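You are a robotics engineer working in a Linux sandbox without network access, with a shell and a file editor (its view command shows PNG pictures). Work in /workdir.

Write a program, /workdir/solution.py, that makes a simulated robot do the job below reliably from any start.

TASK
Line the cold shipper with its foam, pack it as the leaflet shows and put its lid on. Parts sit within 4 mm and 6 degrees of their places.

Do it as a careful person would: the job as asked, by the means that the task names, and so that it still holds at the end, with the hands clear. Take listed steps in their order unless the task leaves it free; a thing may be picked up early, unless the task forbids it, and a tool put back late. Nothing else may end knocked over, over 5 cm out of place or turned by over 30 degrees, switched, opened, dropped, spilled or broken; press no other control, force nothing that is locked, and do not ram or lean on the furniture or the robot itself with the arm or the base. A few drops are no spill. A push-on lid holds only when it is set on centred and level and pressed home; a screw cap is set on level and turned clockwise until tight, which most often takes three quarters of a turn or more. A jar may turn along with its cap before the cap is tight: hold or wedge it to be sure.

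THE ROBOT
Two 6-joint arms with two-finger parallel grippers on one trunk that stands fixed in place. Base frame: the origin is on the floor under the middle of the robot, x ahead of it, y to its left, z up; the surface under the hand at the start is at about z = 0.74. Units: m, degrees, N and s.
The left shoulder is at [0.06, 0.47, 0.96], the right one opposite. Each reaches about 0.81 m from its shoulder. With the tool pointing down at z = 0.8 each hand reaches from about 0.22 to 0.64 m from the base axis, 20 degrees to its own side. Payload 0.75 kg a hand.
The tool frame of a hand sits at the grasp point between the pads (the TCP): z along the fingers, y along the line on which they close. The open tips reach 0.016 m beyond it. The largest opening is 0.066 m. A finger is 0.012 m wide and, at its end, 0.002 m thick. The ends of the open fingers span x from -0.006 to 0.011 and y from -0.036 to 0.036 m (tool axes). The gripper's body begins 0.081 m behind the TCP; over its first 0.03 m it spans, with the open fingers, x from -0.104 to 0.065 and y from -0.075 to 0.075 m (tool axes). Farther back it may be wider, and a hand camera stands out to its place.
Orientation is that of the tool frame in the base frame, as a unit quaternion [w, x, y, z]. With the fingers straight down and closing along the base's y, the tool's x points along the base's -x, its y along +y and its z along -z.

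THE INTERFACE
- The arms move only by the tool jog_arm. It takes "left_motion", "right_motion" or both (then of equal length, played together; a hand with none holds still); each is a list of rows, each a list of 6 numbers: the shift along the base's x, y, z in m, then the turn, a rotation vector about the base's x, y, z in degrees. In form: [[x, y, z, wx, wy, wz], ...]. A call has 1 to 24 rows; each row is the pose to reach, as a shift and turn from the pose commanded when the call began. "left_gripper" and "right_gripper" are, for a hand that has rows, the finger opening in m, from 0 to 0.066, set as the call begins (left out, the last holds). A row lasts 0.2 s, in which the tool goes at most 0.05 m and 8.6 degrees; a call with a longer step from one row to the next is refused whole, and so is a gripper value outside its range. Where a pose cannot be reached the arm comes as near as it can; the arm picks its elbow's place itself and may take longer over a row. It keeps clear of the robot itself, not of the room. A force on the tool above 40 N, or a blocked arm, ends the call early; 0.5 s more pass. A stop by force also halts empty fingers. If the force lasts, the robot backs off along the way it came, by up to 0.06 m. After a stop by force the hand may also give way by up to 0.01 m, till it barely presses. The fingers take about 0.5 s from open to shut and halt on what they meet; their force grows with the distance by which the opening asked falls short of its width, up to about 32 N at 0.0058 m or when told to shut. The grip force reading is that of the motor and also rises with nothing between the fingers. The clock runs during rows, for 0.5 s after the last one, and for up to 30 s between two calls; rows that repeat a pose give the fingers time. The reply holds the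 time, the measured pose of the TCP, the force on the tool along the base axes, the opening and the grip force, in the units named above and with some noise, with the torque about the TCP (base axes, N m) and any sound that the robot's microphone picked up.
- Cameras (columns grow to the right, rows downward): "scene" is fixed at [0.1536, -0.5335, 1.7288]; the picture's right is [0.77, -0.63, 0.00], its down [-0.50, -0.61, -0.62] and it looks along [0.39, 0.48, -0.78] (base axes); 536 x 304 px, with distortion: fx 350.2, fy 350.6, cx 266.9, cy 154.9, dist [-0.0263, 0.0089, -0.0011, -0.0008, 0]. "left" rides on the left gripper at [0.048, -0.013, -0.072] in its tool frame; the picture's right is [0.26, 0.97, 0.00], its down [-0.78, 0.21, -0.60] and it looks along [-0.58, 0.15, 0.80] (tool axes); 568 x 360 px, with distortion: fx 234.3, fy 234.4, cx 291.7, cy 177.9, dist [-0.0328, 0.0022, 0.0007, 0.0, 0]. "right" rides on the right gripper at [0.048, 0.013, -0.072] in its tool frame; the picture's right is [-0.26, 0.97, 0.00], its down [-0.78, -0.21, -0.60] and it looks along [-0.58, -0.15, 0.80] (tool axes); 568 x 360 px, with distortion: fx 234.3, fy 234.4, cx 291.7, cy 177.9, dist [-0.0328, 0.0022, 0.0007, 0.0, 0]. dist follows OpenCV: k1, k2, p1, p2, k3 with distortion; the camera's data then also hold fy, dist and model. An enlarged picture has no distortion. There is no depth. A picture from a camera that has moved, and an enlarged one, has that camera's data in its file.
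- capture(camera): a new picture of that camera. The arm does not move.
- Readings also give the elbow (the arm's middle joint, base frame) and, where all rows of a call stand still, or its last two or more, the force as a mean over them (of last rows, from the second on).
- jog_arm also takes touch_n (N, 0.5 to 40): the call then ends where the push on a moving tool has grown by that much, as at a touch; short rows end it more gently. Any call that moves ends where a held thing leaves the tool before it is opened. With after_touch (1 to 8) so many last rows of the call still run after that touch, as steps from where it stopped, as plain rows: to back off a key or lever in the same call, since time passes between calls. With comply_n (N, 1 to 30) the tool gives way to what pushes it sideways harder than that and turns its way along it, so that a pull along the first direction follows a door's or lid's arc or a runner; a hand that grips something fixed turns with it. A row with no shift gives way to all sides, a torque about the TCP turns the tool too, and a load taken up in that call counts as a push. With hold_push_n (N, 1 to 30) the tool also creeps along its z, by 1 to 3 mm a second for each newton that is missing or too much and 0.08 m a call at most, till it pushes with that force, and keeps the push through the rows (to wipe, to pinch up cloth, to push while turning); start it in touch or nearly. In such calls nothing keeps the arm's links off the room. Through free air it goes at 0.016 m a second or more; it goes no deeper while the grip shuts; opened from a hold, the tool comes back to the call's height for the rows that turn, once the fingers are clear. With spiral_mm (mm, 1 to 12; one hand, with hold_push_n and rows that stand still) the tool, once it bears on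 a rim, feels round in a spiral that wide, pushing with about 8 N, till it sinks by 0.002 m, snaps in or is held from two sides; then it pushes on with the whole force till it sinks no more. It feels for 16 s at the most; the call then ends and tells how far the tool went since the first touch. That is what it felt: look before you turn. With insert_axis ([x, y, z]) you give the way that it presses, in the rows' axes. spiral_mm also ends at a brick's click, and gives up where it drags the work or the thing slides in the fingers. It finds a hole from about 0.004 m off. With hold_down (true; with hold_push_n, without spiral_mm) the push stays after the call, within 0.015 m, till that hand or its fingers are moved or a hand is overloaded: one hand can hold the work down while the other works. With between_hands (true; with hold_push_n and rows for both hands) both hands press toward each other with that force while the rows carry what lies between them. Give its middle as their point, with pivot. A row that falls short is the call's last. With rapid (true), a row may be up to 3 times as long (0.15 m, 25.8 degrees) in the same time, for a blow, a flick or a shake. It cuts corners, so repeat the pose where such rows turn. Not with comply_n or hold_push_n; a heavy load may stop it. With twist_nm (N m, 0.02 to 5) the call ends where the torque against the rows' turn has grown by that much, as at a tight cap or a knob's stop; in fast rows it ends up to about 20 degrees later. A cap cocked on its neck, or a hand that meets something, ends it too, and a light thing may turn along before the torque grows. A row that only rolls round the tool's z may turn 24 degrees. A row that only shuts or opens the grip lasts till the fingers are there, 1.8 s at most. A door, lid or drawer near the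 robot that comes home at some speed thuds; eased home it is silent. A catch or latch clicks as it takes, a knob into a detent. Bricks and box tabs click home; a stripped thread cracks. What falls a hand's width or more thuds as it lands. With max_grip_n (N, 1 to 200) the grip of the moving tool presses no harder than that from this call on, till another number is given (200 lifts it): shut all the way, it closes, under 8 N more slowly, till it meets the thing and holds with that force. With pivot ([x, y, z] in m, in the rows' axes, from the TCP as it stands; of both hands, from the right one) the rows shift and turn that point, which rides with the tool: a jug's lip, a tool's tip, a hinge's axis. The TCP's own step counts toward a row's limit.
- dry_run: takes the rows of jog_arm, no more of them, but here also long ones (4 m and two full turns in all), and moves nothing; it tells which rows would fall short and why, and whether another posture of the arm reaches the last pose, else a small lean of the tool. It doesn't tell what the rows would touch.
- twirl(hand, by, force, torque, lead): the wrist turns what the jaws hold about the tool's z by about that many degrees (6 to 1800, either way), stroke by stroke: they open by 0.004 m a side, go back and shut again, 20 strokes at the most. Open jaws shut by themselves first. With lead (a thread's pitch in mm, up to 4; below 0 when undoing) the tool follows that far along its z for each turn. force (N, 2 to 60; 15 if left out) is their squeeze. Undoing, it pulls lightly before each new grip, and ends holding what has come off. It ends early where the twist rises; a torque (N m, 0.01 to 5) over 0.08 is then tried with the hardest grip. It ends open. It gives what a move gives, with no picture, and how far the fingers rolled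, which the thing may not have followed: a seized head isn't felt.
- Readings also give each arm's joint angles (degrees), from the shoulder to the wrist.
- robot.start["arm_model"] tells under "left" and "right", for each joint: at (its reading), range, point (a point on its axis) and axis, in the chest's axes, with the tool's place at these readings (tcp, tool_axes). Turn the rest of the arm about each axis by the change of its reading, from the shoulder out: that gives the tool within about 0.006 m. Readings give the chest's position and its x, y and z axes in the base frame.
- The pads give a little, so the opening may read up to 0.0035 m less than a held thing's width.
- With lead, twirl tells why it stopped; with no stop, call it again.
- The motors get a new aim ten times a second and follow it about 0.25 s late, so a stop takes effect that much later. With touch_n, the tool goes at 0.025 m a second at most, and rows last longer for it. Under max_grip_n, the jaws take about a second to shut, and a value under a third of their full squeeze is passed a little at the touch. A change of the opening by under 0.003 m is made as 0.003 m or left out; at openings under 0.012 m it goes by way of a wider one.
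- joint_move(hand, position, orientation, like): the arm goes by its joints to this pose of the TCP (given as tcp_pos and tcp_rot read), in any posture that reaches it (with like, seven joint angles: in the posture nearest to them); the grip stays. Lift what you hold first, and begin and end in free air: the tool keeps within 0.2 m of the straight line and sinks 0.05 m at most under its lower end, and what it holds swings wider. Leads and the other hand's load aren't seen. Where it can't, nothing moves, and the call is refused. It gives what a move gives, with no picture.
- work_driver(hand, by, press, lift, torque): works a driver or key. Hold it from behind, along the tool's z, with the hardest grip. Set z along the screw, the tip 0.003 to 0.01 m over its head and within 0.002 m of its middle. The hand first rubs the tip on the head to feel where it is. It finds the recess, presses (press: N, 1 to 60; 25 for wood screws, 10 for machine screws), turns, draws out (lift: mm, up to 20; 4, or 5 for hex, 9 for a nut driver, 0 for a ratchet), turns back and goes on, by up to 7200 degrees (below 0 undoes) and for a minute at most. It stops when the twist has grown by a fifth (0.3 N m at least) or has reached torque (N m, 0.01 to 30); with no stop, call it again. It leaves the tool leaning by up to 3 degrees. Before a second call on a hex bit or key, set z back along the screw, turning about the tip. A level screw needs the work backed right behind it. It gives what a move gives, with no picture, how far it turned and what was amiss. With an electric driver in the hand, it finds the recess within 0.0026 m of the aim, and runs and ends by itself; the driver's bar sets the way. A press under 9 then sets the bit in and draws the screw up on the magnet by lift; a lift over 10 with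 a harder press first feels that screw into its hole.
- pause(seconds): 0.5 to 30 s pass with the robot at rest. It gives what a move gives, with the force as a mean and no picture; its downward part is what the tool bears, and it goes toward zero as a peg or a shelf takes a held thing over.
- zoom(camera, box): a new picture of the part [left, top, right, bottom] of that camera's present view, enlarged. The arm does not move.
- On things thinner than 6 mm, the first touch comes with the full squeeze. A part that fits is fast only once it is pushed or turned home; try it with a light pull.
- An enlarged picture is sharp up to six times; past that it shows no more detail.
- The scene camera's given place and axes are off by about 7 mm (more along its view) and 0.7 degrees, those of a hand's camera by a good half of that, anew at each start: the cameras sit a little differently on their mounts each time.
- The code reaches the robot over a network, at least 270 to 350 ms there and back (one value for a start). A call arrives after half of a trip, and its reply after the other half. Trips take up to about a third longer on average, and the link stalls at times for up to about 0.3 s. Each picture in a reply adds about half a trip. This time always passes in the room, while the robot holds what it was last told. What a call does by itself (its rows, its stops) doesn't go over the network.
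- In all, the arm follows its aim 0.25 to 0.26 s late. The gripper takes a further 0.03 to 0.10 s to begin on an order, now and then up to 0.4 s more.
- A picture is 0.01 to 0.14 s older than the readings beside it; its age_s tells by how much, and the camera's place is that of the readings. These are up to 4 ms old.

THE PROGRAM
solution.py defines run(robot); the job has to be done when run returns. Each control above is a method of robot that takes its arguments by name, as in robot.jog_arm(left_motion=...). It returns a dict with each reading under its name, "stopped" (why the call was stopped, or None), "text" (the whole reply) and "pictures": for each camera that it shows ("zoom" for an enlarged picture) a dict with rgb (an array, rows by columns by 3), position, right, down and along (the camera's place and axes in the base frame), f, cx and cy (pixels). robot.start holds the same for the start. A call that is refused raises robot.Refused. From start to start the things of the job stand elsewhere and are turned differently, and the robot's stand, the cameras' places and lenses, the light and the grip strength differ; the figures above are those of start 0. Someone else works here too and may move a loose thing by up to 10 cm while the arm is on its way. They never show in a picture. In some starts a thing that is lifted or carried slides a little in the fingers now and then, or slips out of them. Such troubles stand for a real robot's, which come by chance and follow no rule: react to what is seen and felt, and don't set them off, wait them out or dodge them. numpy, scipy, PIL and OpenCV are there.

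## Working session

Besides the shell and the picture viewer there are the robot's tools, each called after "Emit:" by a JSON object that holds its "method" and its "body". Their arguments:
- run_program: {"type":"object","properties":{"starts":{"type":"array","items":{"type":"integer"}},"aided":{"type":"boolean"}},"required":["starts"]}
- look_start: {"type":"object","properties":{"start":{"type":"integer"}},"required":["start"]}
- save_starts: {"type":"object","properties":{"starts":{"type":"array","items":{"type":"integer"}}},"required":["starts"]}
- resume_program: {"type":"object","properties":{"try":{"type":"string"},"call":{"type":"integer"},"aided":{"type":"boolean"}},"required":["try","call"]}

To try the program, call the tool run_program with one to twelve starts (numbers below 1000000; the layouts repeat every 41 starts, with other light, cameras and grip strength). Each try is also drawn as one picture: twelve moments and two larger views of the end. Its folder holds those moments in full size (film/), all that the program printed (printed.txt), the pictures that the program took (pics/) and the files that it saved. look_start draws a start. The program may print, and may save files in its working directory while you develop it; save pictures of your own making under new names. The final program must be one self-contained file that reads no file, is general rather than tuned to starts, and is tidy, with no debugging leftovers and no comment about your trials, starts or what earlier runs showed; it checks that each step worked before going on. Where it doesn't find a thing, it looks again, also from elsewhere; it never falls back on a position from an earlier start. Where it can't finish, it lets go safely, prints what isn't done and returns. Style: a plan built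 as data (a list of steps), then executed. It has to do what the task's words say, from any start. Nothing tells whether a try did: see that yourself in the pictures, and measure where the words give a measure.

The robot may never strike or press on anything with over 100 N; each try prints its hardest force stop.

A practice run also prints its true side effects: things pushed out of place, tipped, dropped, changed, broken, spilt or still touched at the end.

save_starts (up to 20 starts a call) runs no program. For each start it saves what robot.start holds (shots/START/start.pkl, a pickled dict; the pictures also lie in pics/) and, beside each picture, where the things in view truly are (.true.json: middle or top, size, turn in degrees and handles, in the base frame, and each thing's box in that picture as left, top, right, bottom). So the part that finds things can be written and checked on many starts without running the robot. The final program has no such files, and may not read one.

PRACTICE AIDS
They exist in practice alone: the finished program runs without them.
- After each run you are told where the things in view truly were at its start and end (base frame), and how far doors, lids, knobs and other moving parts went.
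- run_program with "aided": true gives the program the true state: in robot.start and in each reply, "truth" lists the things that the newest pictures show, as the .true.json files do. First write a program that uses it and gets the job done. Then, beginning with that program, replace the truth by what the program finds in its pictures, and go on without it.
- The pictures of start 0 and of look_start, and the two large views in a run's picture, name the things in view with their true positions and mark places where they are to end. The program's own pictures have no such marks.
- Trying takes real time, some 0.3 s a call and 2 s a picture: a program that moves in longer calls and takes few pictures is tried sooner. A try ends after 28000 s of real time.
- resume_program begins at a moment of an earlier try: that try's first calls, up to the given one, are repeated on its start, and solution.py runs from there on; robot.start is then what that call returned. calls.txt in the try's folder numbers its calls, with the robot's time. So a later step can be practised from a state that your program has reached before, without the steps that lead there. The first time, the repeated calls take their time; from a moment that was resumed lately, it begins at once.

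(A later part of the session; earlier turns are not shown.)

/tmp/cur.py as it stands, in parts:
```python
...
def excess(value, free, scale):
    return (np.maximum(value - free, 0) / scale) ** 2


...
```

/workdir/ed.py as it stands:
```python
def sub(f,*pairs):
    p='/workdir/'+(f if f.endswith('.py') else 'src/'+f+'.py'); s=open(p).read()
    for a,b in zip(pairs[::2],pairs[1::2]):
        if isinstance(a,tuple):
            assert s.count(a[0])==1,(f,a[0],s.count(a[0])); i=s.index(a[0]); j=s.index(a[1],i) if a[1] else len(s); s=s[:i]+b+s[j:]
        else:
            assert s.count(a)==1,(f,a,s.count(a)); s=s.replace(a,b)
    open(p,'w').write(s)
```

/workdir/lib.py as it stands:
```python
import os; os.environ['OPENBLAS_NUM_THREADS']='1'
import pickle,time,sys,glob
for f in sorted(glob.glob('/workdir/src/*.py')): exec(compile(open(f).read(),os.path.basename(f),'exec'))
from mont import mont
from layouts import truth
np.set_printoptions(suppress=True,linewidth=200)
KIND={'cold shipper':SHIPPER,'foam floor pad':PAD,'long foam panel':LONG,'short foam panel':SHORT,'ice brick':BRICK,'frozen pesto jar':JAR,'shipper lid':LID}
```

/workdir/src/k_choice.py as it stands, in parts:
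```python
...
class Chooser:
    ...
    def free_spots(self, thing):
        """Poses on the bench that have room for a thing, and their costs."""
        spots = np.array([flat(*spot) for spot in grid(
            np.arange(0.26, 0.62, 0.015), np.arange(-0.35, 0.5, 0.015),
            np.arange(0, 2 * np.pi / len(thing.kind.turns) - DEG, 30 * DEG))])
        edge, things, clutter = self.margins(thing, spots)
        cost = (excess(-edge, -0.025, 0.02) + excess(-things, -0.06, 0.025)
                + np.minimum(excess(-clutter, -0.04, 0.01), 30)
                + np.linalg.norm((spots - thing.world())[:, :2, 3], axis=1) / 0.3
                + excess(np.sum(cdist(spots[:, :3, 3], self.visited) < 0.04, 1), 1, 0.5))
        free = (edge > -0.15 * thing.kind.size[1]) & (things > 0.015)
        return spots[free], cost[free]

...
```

```bash
cd /workdir && cat src/j_world.py src/d_parts.py
```

```text
# ---------------------------------------------------------------- looking at the bench

WORK_AREA = (0.22, 0.86), (-0.56, 0.58)
NUDGE = on_bench(1.5, 0.7)
SHOVE = on_bench(12, 6)
ANYWHERE = on_bench(30, 10)
IN_PLACE = spread((0.6, 0.6, 0.2), (0.5, 0.1, 0.4))
ASKEW = spread((3, 3, 4), (8, 3, 2))
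ELBOW_ROOM = 0.21
DRIFT = spread(0.3, 0.015)


class World:
    """The hands, the cameras and the things, and the looking that keeps track of them."""

    def __init__(self, robot):
        self.robot, self.belief, self.bench = robot, Belief(), Bench()
        self.hands = left, right = [Hand(robot, self.belief, name) for name in HANDS]
        left.other, right.other = right, left
        self.scene = Frame(self.belief, "scene", camera_pose(robot.start["pictures"]["scene"]),
                           spread((6, 6, 10), 0.6))
        self.lenses = {camera: Picture(robot.start["pictures"][camera.name], camera)
                       for camera in (self.scene, left.camera, right.camera)}
        kinds = SHIPPER, RACK, PAD, LID, BRICK, BRICK, JAR, JAR, LONG, LONG, SHORT, SHORT
        self.things = [Thing(self.belief, kind.name, kind) for kind in kinds]
        self.shipper, self.rack = self.things[:2]
        for thing, (_, slot) in zip(self.things[-4:], RACK_SLOTS):
            thing.put(slot, IN_PLACE, self.rack)

    def standing(self, without=None):
        """The things that are known to stand on the bench."""
        return [thing for thing in self.things
                if thing.solids and thing.parent is None and thing is not without]

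    def holder(self, thing):
        return next((hand for hand in self.hands if hand.load is thing), None)

    def capture(self, camera):
        picture = Picture(self.robot.capture(camera=camera.name)["pictures"][camera.name], camera)
        self.scene.blur(DRIFT)
        for hand in self.hands:
            hand.tool.blur(DRIFT / 2)
            if hand.camera is camera and hand.load is None:
                fit = Fit(self.belief, hand.fingers, [picture])
                if fit.good():
                    fit.accept()
        return picture

    def zoom(self, camera, *things, margin=0.03):
        """An enlarged picture of some things, in a list that is empty if they are out of view."""
        lens, points = self.lenses[camera], np.concatenate([thing.points() for thing in things])
        pixels = lens.project(points)
        room = margin * lens.f[0] / np.linalg.norm(points.mean(0) - camera.world()[:3, 3])
        low, high = np.clip([pixels.min(0) - room, pixels.max(0) + room], 0, lens.size).astype(int)
        if np.min(high - low) < 16:
            return []
        reply = self.robot.zoom(camera=camera.name, box=[*low.tolist(), *high.tolist()])
        return [Picture(reply["pictures"]["zoom"], camera)]

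    def track(self, thing, pictures, *doubts, about=None, quality=0.55):
        """Fit a thing to pictures, with each added doubt in turn till it fits well."""
        cov, best, about = self.belief.cov, None, thing.level() if about is None else about
        for doubt in doubts or [spread(0, 0)]:
            self.belief.cov = cov.copy()
            thing.blur(doubt * (thing is not self.rack), about)
            fit = Fit(self.belief, thing.family(), pictures)
            if fit.good(quality) and (best is None or fit.quality > best[0].quality + 0.08):
                best = fit, self.belief.cov
            if fit.good(0.8):
                break
        self.belief.cov = best[1] if best else cov
        if best:
            best[0].accept()
        return best and best[0]

    def overlaps(self, thing):
        """Whether the middle of a thing lies where another one stands."""
        for other in self.standing(thing):
            hull = cv2.convexHull(other.points()[:, :2].astype(np.float32))
            if cv2.pointPolygonTest(hull, thing.middle()[:2].tolist(), True) > -5 * MM:
                return True
        return False

    def search(self, thing, picture, rests, region=WORK_AREA):
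        """The likeliest pose of a thing in a picture with a closer picture of it, or None."""
        found = [find for rest in rests for find in self.finds(thing, picture, rest, region)]
        return max(found, key=lambda find: find[0])[1:] if found else None

    def finds(self, thing, picture, rest, region):
        """Poses that colours hint at and edges confirm. The belief stays as it was."""
        belief, heading, found = self.belief, yaw_of(thing.world()), []
        saved = thing.local, thing.parent, belief.cov.copy(), bool(thing.solids)
        thing.put(thing.local, ANYWHERE, about=inv(rest))
        thing.show()
        poses, spots = likely_poses(thing, picture, region, rest, heading), 0
        while poses and spots < 4 and not found:
            near = [np.linalg.norm(T[:3, 3] - poses[0][:3, 3]) < 0.035 for T in poses]
            tries, poses = ([T for T, n in zip(poses, near) if n == side] for side in (True, False))
            thing.local = tries[0]
            if self.overlaps(thing) or likeness(thing, picture) < 0.2:
                continue
            spots += 1
            closer = self.zoom(picture.camera, thing, margin=0.04)
            for thing.local in tries[:3]:
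                fit = Fit(belief, thing.family(), closer, within=0.008)
                belief.trial = fit.trial
                if fit.good(0.66) and likeness(thing, picture) > 0.35 and not self.overlaps(thing):
                    found.append((fit.quality, thing.world(), closer))
                belief.trial = np.zeros(len(fit.trial))
                if found and fit.quality > 0.9:
                    break
        thing.local, thing.parent, belief.cov, known = saved
        thing.show(known)
        return found

    def search_places(self, thing, picture):
        """Look whether a lost part stands in a place of its kind in the shipper or the rack."""
        places = [(self.shipper, step.seat) for step in PLAN if step.kind is thing.kind]
        places += [(self.rack, slot) for kind, slot in RACK_SLOTS if kind is thing.kind]
        for host, place in places if thing.lost else ():
            others = [part.local for part in host.family() if part.kind is thing.kind]
            if not host.solids or any(np.abs(T - place)[:2, 3].max() < 0.02 for T in others):
                continue
            thing.put(place, IN_PLACE, host)
            thing.show()
            if likeness(thing, picture) > 0.2 and self.in_view(picture.camera, thing) > 0.25:
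                closer = self.zoom(picture.camera, host)
                if self.track(thing, closer, IN_PLACE, ASKEW, about=np.eye(4), quality=0.75):
                    return True
            thing.lose()
        return False

    def adopt(self, thing, T, pictures):
        """Believe that a thing stands where a search has found it."""
        thing.put(T, spread(0, 0))
        thing.blur(ANYWHERE, thing.level())
        thing.show()
        fit = Fit(self.belief, thing.family(), pictures, within=0)
        if fit.good():
            fit.accept()

    def floor(self, hand, T):
        """The height that a hand and its load have to keep on their way to a pose."""
        way = np.linspace(hand.tool.world()[:2, 3], T[:2, 3], 20)
        low = apply(T, hand.outline()) - T[:3, 3]
        sweep = np.linalg.norm(low[low[:, 2] < 0.11, :2], axis=1).max()
        tops = [TABLE + (0.04 if all(thing.solids for thing in self.things) else 0.12)]
        for thing in self.standing(hand.load):
            if np.linalg.norm(way - thing.middle()[:2], axis=1).min() < thing.radius() + sweep:
                tops.append(thing.points()[:, 2].max())
        return max(tops) + 0.022

    def travel(self, hand, T, opening=None):
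        """Take a hand to a pose over the things, with the other hand out of its way."""
        self.make_room(hand, T)
        hand.travel(T, self.floor(hand, T), opening)

    def make_room(self, hand, T):
        """See to it that the other hand is clear of a hand's way to a pose."""
        way = hand.tool.sweep(hand.joints(T))
        if cdist(way, hand.other.tool.sweep(hand.other.arm.q)).min() < ELBOW_ROOM - 0.02:
            self.watch(hand.other, T[:3, 3], way)

    def watch(self, hand, point, way=None):
        """Hold a hand with its camera facing a point, clear of the other arm and of its way."""
        shoulder, here = hand.arm.shoulder[:2], hand.tool.world()
        other = hand.other.tool.sweep(hand.other.arm.q)
        least = min(0.13, cdist(hand.tool.sweep(hand.arm.q), other).min() - 0.01)
        posts = grid(np.arange(0.25, 0.5, 0.04), shoulder[1] + np.arange(-0.52, 0.53, 0.04))
        out, sight = posts - shoulder, point[:2] - posts
        radius, away = np.linalg.norm([out, sight], axis=2)
        cost = (((away - 0.3) / 0.05) ** 2 + excess(np.abs(radius - 0.42), 0.1, 0.04)
                - np.sum(unit(out) * unit(sight), 1) + 3 * np.hypot(*(posts - here[:2, 3]).T))
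        for k in np.argsort(cost):
            T = tool_pose((*posts[k], 1.0), np.arctan2(*sight[k, ::-1]), 15 * DEG)
            q = hand.tool.solve(T)
            if q is None or cdist(hand.tool.sweep(q), other).min() < least:
                continue
            there = np.r_[hand.tool.balls(q), [T[:3, 3]]]
            if cdist(there, other if way is None else way).min() > ELBOW_ROOM:
                if distance(here, T) > 0.05:
                    hand.travel(T, self.floor(hand, T), None if hand.load else OPEN)
                return
        raise Trouble(f"the {hand.name} hand cannot get out of the way")

    def views(self):
        """Pictures of the whole bench: by the scene camera, then by the hands from all over."""
        for hand in self.hands:
            side = np.sign(hand.arm.shoulder[1])
            hand.anchor()
            hand.travel(tool_pose((0.24, side * 0.7, 1.02), side * 50 * DEG), TABLE + 0.2)
        yield self.capture(self.scene)
        for x, y, heading in (0.3, 0.2, -15), (0.28, 0.38, 0), (0.45, 0.36, -70), (0.45, 0.16, 40):
            for hand in self.hands:
                side = np.sign(hand.arm.shoulder[1])
                hand.travel(tool_pose((x, side * y, 1.05), side * heading * DEG), TABLE + 0.2)
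                yield self.capture(hand.camera)

    def survey(self):
        """Find every thing whose place is unknown, and map the bench.

        What was lost may lie on its side, so it has to be seen from two places."""
        unsure = set()
        for count, picture in enumerate(self.views()):
            for thing in self.standing():
                if self.track(thing, [picture], quality=0.7):
                    unsure.discard(thing)
                elif thing in unsure and self.refutes(picture, thing):
                    thing.lose()
            absent = set()
            for thing in self.things:
                if thing.solids or thing.parent or thing.kind in absent:
                    continue
                if self.search_places(thing, picture):
                    unsure.discard(thing)
                elif found := self.search(thing, picture, thing.kind.rests[:1 + thing.lost]):
                    self.adopt(thing, *found)
                    unsure |= {thing} if thing.lost else set()
                else:
                    absent.add(thing.kind)
            missing = sorted({thing.name for thing in self.things if not thing.solids})
            self.bench.add(picture, not missing)
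            if not missing and not unsure and count >= 2:
                break
        if missing:
            raise Trouble("not found: " + ", ".join(missing))

    def refutes(self, picture, thing):
        """Whether a picture should show a thing well and does not."""
        return (self.in_view(picture.camera, thing) > 0.5
                and Fit(self.belief, thing.family(), [picture]).quality < 0.5)

    def review(self):
        """Check that the things on the bench still stand where they did."""
        pictures = [self.capture(camera) for camera in self.lenses]
        for thing in self.standing(self.rack):
            before = thing.middle()
            if not self.track(thing, pictures, NUDGE, SHOVE, quality=0.72):
                if any(self.refutes(picture, thing) for picture in pictures):
                    thing.lose()
            if not thing.solids or np.linalg.norm(thing.middle() - before) > 0.015:
                raise Trouble(f"the {thing.name} has been moved")

    def in_view(self, camera, thing, *ignored):
        """The share of a thing that a camera should see, were some others not in the way."""
        eye, lens = camera.world()[:3, 3], self.lenses[camera]
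        points, _, seen = sketch(thing, eye, [f for f in self.belief.frames if f not in ignored])
        whole = sketch(thing, eye, thing.family())[2]
        return np.sum(lens.contains(lens.project(points[seen > 0]))) / max(np.sum(whole > 0), 1)

    def pictures(self, hand, thing, *more):
        """What a hand's own camera shows, and what the other cameras see of some things."""
        cameras = [camera for camera in (self.scene, hand.other.camera)
                   if self.in_view(camera, thing, *more) > 0.4]
        if not cameras:
            self.watch(hand.other, thing.middle())
        return [self.capture(hand.camera)] + [picture for camera in cameras or [hand.other.camera]
                                              for picture in self.zoom(camera, thing, *more)]

    def orient_rack(self, pictures):
        """From afar the rack looks much the same either way round; keep the way that fits best."""
        before = Fit(self.belief, self.rack.family(), pictures).quality
        self.rack.turn_round()
        if not Fit(self.belief, self.rack.family(), pictures).good(max(before, 0.72) + 0.02):
            self.rack.turn_round()

    def locate(self, thing, pictures):
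        """Update a standing thing from pictures, and search around if it is not in its place."""
        if thing is self.rack:
            self.orient_rack(pictures)
        if fit := self.track(thing, pictures, NUDGE, SHOVE, quality=0.72):
            return self.recount(fit, pictures)
        region = [(middle - 0.14, middle + 0.14) for middle in thing.middle()[:2]]
        rest = min(thing.kind.rests, key=lambda rest: abs(rest - thing.world())[2, 2])
        for camera in [self.scene] + [hand.camera for hand in self.hands]:
            if found := self.search(thing, self.capture(camera), [rest], region):
                if distance(found[0], thing.world()) > 0.012:
                    self.adopt(thing, *found)
                pictures = pictures + found[1]
                fit = self.track(thing, pictures, NUDGE, SHOVE, quality=0.45)
                return fit and self.recount(fit, pictures)
        fit = self.track(thing, pictures, NUDGE) or Fit(self.belief, thing.family(), pictures)
        if not fit.good() and (thing in fit.unseen or not fit.unseen):
            thing.lose()
            raise Trouble(f"the {thing.name} is not where it was")
        return self.recount(fit, pictures)

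    def recount(self, fit, pictures):
        """Check that all the parts in the shipper or the rack are still there."""
        for part in fit.unseen:
            if not part.parent or max(self.in_view(p.camera, part) for p in pictures) < 0.3:
                continue
            if not self.track(part, pictures, ASKEW, about=np.eye(4), quality=0.7):
                part.lose()
                raise Trouble(f"the {part.name} is not where it was")


# ---------------------------------------------------------------- the things of the job

# Where the fingers pinch, the headings that the hand may have there, the thickness between the
# fingers, whether the faces are flat, how much less this hold is liked than the best one, and
# how far the fingers slant against the faces.
Grip = namedtuple("Grip", "point headings width plane cost slant")
ALONG = np.array([0, 180]) * DEG
ACROSS = np.array([90, 270]) * DEG
AROUND = np.arange(0, 360, 15) * DEG


def grip(point, headings, width, plane=True, cost=0.0, slant=0):
    return Grip(np.array(point) * MM, headings, width * MM, plane, cost, slant * DEG)


class Kind:
    """Shape of a thing, with `grips` to carry it by and `tugs` to slide it over the bench by.

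    Its x runs along it and its origin is in the middle of its foot."""

    def __init__(self, name, solids, grips=(), tugs=(), turns=ALONG, soft_axis=None, weight=0.1):
        self.name, self.solids, self.grips, self.tugs = name, solids, grips, tugs or grips
        self.turns, self.soft_axis, self.weight = turns, soft_axis, weight
        self.points = np.concatenate([solid.points for solid in solids])
        self.size = _, width, height = np.ptp(self.points, axis=0)
        self.middle = self.points.min(0) + self.size / 2
        on_side = pose((0, height / 2, width / 2), rot((90 * DEG, 0, 0)))
        self.rests = [np.eye(4), on_side] if width < height else [np.eye(4)]


def panel(name, length):
    rings = (length - 6, 12, 0), (length, 18, 5), (length, 18, 90), (length - 4, 14, 96)
    return Kind(name, [Solid(FOAM, block(*rings))], [grip((0, 0, 84), ALONG, 18)], soft_axis=1)


LONG = panel("long foam panel", 229)
SHORT = panel("short foam panel", 99)
RACK_SLOTS = [(kind, pose((x * MM, y * MM, 0))) for kind, x, y in (
    (LONG, 0, 0), (LONG, 0, 55), (SHORT, 64, -55), (SHORT, -64, -55))]
RACK = Kind("rack", [
    Solid(CARD, block((252, 150.5, 0), (252, 150.5, 15.5)), [
        apply(slot, block(*((kind.size[0] / MM + 2, 20, z) for z in (0, 15.5))))
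        for kind, slot in RACK_SLOTS])], turns=[0])
SHIPPER = Kind("cold shipper", [
    Solid(CARD, block((237, 145, 0), (237, 145, 82)), [block((231, 139, 4), (231, 139, 82))])],
    tugs=[spot for side in (-1, 1) for spot in (
        grip((side * 117, 0, 60), ACROSS, 3, cost=0.5),
        *(grip((x, side * 71, 60), ALONG, 3, cost=abs(x) / 50) for x in (-75, 0, 75)),
        *(grip((x, side * 61.5, 68), ALONG, 22, cost=3) for x in (-36, 36)))])
PAD = Kind("foam floor pad", [
    Solid(FOAM, block((223, 131, 0), (229, 137, 5), (229, 137, 12))),
    Solid(TRAY, block((192.5, 100.5, 12), (192.5, 100.5, 21)),
          [drum((56, 12), (56, 21), at=(side * 36, 0)) for side in (-1, 1)]
          + [block((24, 86, 12), (24, 86, 21), at=(side * 80, 0)) for side in (-1, 1)]),
    Solid(FOAM, block((11.5, 71.5, 21), (11.5, 71.5, 86), (7.5, 67.5, 88)))],
    [grip((0, 0, 64), ACROSS, 12)], soft_axis=0)
BRICK = Kind("ice brick", [
    Solid(ICE, block((79, 17, 0), (84, 22, 4), (84, 22, 68), (73, 16.5, 74.5), corner=4)),
    Solid(FOAM, drum((17.2, 74.5), (17.2, 89), sides=16))],
    [grip((0, 0, 56), ALONG, 22), grip((0, 0, 84.5), AROUND, 17, False, 1.0)], weight=1.5)
JAR = Kind("pesto jar", [
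    Solid(PESTO, drum((48, 0), (54, 4), (54, 69))), Solid(CAP, drum((54, 69), (54, 81.2)))],
    [grip((0, 0, 68), [0], 54, False)],
    [grip((0, 0, 56), [0], 54, False), grip((0, 0, 24), [0], 54, False, slant=180)],
    turns=AROUND, weight=2.0)
LID = Kind("shipper lid", [
    Solid(CARD, block((239, 147, 0), (239, 147, 32))),
    Solid(FOAM, block((99, 15.6, 45.6), (99, 15.6, 54.5), (96, 12.6, 56))),
    *(Solid(FOAM, block((8.6, 14, 32), (8.6, 14, 45.6), at=(side * 44.6, 0))) for side in (-1, 1))],
    [grip((0, 0, 46), ALONG, 16)],
    [grip((0, 0, 49 + abs(slant) / 8), ALONG, 17, cost=abs(slant) / 10, slant=slant)
     for slant in range(-40, 41, 8)], weight=0.6)

TRUNK = Kind("robot's trunk", [
    Solid(ROBOT, block((360, 1200, 0), (360, 1200, 834))),
    *(Solid(ROBOT, drum((286, 780), (286, 834), (226, 950), at=(60, side * 470), sides=12))
      for side in (-1, 1))])

# The hand, in the tool frame: where it pinches, its body, its camera and a finger's sections.
PINCH = np.array([2, 0, 8]) * MM
GRIPPER = [Solid(ROBOT, block((70, 170, -150), (70, 170, -85)), exact=False),
           Solid(ROBOT, block((70, 60, -130), (70, 60, -80), at=(-70, 0)), exact=False),
           Solid(ROBOT, block((40, 70, -120), (40, 70, -64), at=(50, 0)), exact=False)]
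FINGER_TIP = (16, 0.8, 10.8, 1.6), (-20, -5.2, 19.9, 11.6)
FINGER_ROOT = (-20, -3, 20, 14), (-33, -4, 31, 24), (-50, -6, 31, 27), (-80, -9, 22, 30)


def finger(side):
    return [Solid(ROBOT, MM * np.array([(x, side * y, z) for z, *xs, thick in sections
                                        for x in xs for y in (0.4, thick)]), exact=exact)
            for sections, exact in ((FINGER_TIP, True), (FINGER_ROOT, False))]
```

```bash
cd /workdir && cat t_plan.py; cat build.py; cat a_slip.py
```

```text
from lib import *
from multiprocessing import Pool
class R: Refused=KeyError
def build(s):
    r=R(); r.start=pickle.load(open(f'shots/{s}/start.pkl','rb')); j=Job(r); w=j.world; T=truth(s)
    free=list(w.things)
    for t in T:
        k=KIND.get(t['name'])
        if k and k not in (LONG,SHORT):
            th=next(x for x in free if x.kind is k); free.remove(th); th.put(flat(*t['centre'][:2],(t['yaw']+90*(k is BRICK))*DEG),on_bench(1,1)); th.show()
    far=max(t['centre'] for t in T if t['name']=='long foam panel'); w.rack.put(flat(far[0]-.055,far[1],-np.pi/2),on_bench(1,1)); w.rack.show()
    c=w.bench.cells; top=(c[:,0]>far[0]-0.34)&(c[:,1]<far[1]+0.15); lf=[t for t in T if t['name']=='cold shipper leaflet']
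    cl=(np.abs(c[:,0]-lf[0]['centre'][0])<.1)&(np.abs(c[:,1]-lf[0]['centre'][1])<.22) if lf else top&False
    w.bench.bare.flat[:]=top&~cl; w.bench.covered.flat[:]=cl
    return j
def P(T): return '(%.2f %.2f %d)'%(*T[:2,3],yaw_of(T)/DEG)
def H(h): return h.hand.name[0].upper()+'%d'%round(np.arccos(-h.tool[2,2])/DEG)
def TL(h,th):
    T=th.world()@h.tool; a=np.linalg.norm(between(T,h.hand.within_reach(T)))/DEG; return '~%d'%a if a>1 else ''
def job(s):
    j=build(s); w=j.world; c=j.chooser; t0=time.time(); o=f'{s}: '+P(w.shipper.world())
    if not all(t.solids for t in w.things): return o+' missing'
    try:
        
        for step in PLAN:
            th=j.remaining()[0][1]; d,r=np.ravel(c.ways(step,th,w.shipper.world()[None])); o+=' |'
            while (sl:=c.shipper_slide(j.remaining()) or min(d,r)>=NEVER and c.part_slide(th)):
                sl[0].local=sl[2]; o+='SL'+H(sl[1])+'s%d'%(sl[1].grip.slant/DEG)*bool(sl[1].grip.slant)+P(sl[2]); th=j.remaining()[0][1]; d,r=np.ravel(c.ways(step,th,w.shipper.world()[None]))
            if r<d:
                h,sp=c.relay(step,th); o+=H(h)+TL(h,th)+'>'; th.local=sp; d,r=np.ravel(c.ways(step,th,w.shipper.world()[None]))
            h=c.direct(step,th); o+=H(h)+TL(h,th)+' %.0f'%d+'!'*int(r<d); th.put(c.seat(step,h),spread(1,1),w.shipper); j.done[step]=th
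    except Trouble as e: o+=str(e)
    return o+' %.0fs'%(time.time()-t0)
if __name__=='__main__':
  for o in Pool(2).map(job,[int(a) for a in sys.argv[1:]] or range(30),1): print(o)
import glob,sys
s=''.join(open(f).read() for f in sorted(glob.glob('/workdir/src/*.py')))
for extra in sys.argv[1:]: s+='\n\n'+open(f'/workdir/{extra}.py').read()
open('/workdir/solution.py','w').write(s); print(len(s.split('\n')),'lines')
import ast,builtins,symtable
src=''.join(open(f).read() for f in sorted(glob.glob('/workdir/src/*.py')))
top=symtable.symtable(src,'s','exec'); G={x.get_name() for x in top.get_symbols() if x.is_assigned() and x.get_name()[0].isupper() or x.is_imported() or x.is_namespace()}
def walk(t):
    for c in t.get_children():
        for x in c.get_symbols():
            n=x.get_name()
            if c.get_type()=='function' and x.is_local() and n in G: print('shadow',n,'in',c.get_name(),c.get_lineno())
            if x.is_global() and n not in G and not hasattr(builtins,n): print('undefined',n,'in',c.get_name())
        walk(c)
walk(top)
import re
for n in sorted(set(re.findall(r'def (\w+)',src))|G):
    if len(re.findall(r'\b'+n+r'\b',src))<2 and n!='run': print('unused',n)
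print('long lines',[i+1 for i,l in enumerate(src.split('\n')) if len(l)>100])
import glob,re,sys
for f in sorted(glob.glob('runs/0[1-9]*_start*/log.txt')):
    if f[5:8]<(sys.argv[1] if len(sys.argv)>1 else '0'): continue
    L=open(f).read().split('\n')
    for i,l in enumerate(L):
        if 'PRINT' in l and 'trouble' in l and ('left the' in l or 'has left' in l):
            j=i
            while 'GRASP' not in L[j]: j-=1
            h='l' if ' left ' in L[j] else 'r'
            g=[x for x in L[j:i] if ' glide '+h in x]
            k=[x for x in L[i:i+12] if ' glide '+h in x][:1]
            s=[x for x in L[i:] if 'search' in x and 'none' not in x][:1]
            sh=lambda x:re.sub(r' miss.*F \([^)]*\)','',x).replace('  glide '+h,'')
            print(f[5:-8],L[j].split('GRASP')[1],l.split('trouble')[1][:22]); print('    ',' '.join(sh(x) for x in g[-2:]),'|| next',*[sh(x) for x in k],*[x.split('search')[1] for x in s])
```

```bash
cd /workdir && cp -r src old/src_ctx9 && python3 - <<'E'
from ed import sub
sub('src/k_choice.py','excess(-edge, -0.025, 0.02) + excess(-things, -0.06, 0.025)','excess(-edge, -0.07, 0.03) + excess(-things, -0.06, 0.025)')
E
sed -i "s/o+=H(h)+TL(h,th)+'>';/o+=H(h)+TL(h,th)+'>e%d '%(1000*c.margins(th,sp[None])[0][0]);/" t_plan.py
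python3 build.py && cat lib.py | head -20 && nproc && timeout 560 python3 t_plan.py 19 21 0 1 2 3 4 5 6 7 8 9
```

```text
2038 lines
long lines []
import os; os.environ['OPENBLAS_NUM_THREADS']='1'
import pickle,time,sys,glob
for f in sorted(glob.glob('/workdir/src/*.py')): exec(compile(open(f).read(),os.path.basename(f),'exec'))
from mont import mont
from layouts import truth
np.set_printoptions(suppress=True,linewidth=200)
KIND={'cold shipper':SHIPPER,'foam floor pad':PAD,'long foam panel':LONG,'short foam panel':SHORT,'ice brick':BRICK,'frozen pesto jar':JAR,'shipper lid':LID}
2
19: (0.55 0.12 -114) |SLL0(0.50 0.19 -174)L0 3 |L10 4 |L10 5 |L0 0 |L30 3 |R30>e182 L20 4 |L30 2 |L0 1 |L0 3 |SLR25s-16(0.58 -0.24 -115)R10>e55 L30 2 60s
21: (0.48 0.12 -163) |SLL0(0.42 0.13 -178)L0 3 |L10 4 |L10 5 |L0 0 |L20 2 |L20 4 |R10>e72 L20 2 |R40>e35 L0 2 |R10>e35 L0 3 |R30>e55 L40 3 55s
0: (0.44 0.05 -7) |SLL10(0.38 0.09 -97)L0 3 |L10 4 |L10 5 |L20 1 |L0 0 |R0>e35 L20 3 |R10>e61 L30 5 |R0>e20 L10 4 |R50>e190 L10 4 |SLR41s-40(0.61 -0.30 -143)R30 2 70s
1: (0.42 0.10 56) |SLL0(0.33 0.07 86)L0 3 |L0 4 |L10 4 |L0 0 |L20 2 |R40 4 |R10 4 |R30>e218 L10 4 |R40>e226 R10 4 |R20 1 52s
2: (0.48 0.08 -43) |SLL10(0.35 0.09 -102)L0 3 |L10 4 |L0 4 |L10 1 |L0 0 |L20 3 |R0>e45 L20 5 |R0>e105 R10 5 |R0>e18 L10 4 |R30 1 61s
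3: (0.41 0.14 164) |SLL0(0.37 0.11 74)L0 3 |L0 4 |L10 4 |L0 0 |L10 1 |L20 3 |R0>e60 L30 2 |R0>e60 L10 4 |R0>e53 L10 4 |R30 2 48s
4: (0.47 0.15 -110) |SLL0(0.40 0.16 -95)L0 3 |L0 4 |L10 5 |L10 0 |L0 0 |R20>e72 L20 2 |R0>e68 L20 3 |R10>e35 L0 2 |R10>e42 L0 2 |SLR33s-32(0.58 -0.24 63)R10>e190 R50 5 68s
5: (0.54 0.05 1) |SLL20(0.43 0.12 -89)L0 3 |L10 5 |L10~11 9 |L20 2 |L0 0 |L30 4 |R0>e57 L30 6 |R0>e-5 L10 4 |R0>e-5 L10 4 |R50 5 62s
6: (0.47 0.11 146) |SLL10(0.34 0.07 86)L0 3 |L0 4 |L10 4 |L0 0 |L20 2 |L20 5 |R0 3 |L50>e230 L0 2 |R10 4 |R20 1 51s
7: (0.51 -0.01 -98) |SLR30(0.39 -0.01 -7)SLL0(0.36 0.00 7)L20 3 |L0 4 |L30 7 |L30 1 |L10 0 |R30 3 |R0 2 |R10 4 |R0 2 |R10 1 44s
8: (0.42 0.01 -109) |SLL0(0.36 -0.00 -109)L20 3 |L30 6 |L10 4 |L30 2 |L0 0 |R0 2 |R30 3 |R0 2 |R10 5 |R10 0 45s
9: (0.43 0.05 3) |SLL0(0.36 0.01 3)L20 3 |L0 4 |L30 6 |L30 2 |L0 0 |R30 3 |R0 2 |R10 5 |R0 2 |R10 1 36s
```

```bash
cd /workdir && python3 build.py dev
```

```text
2131 lines
long lines []
```

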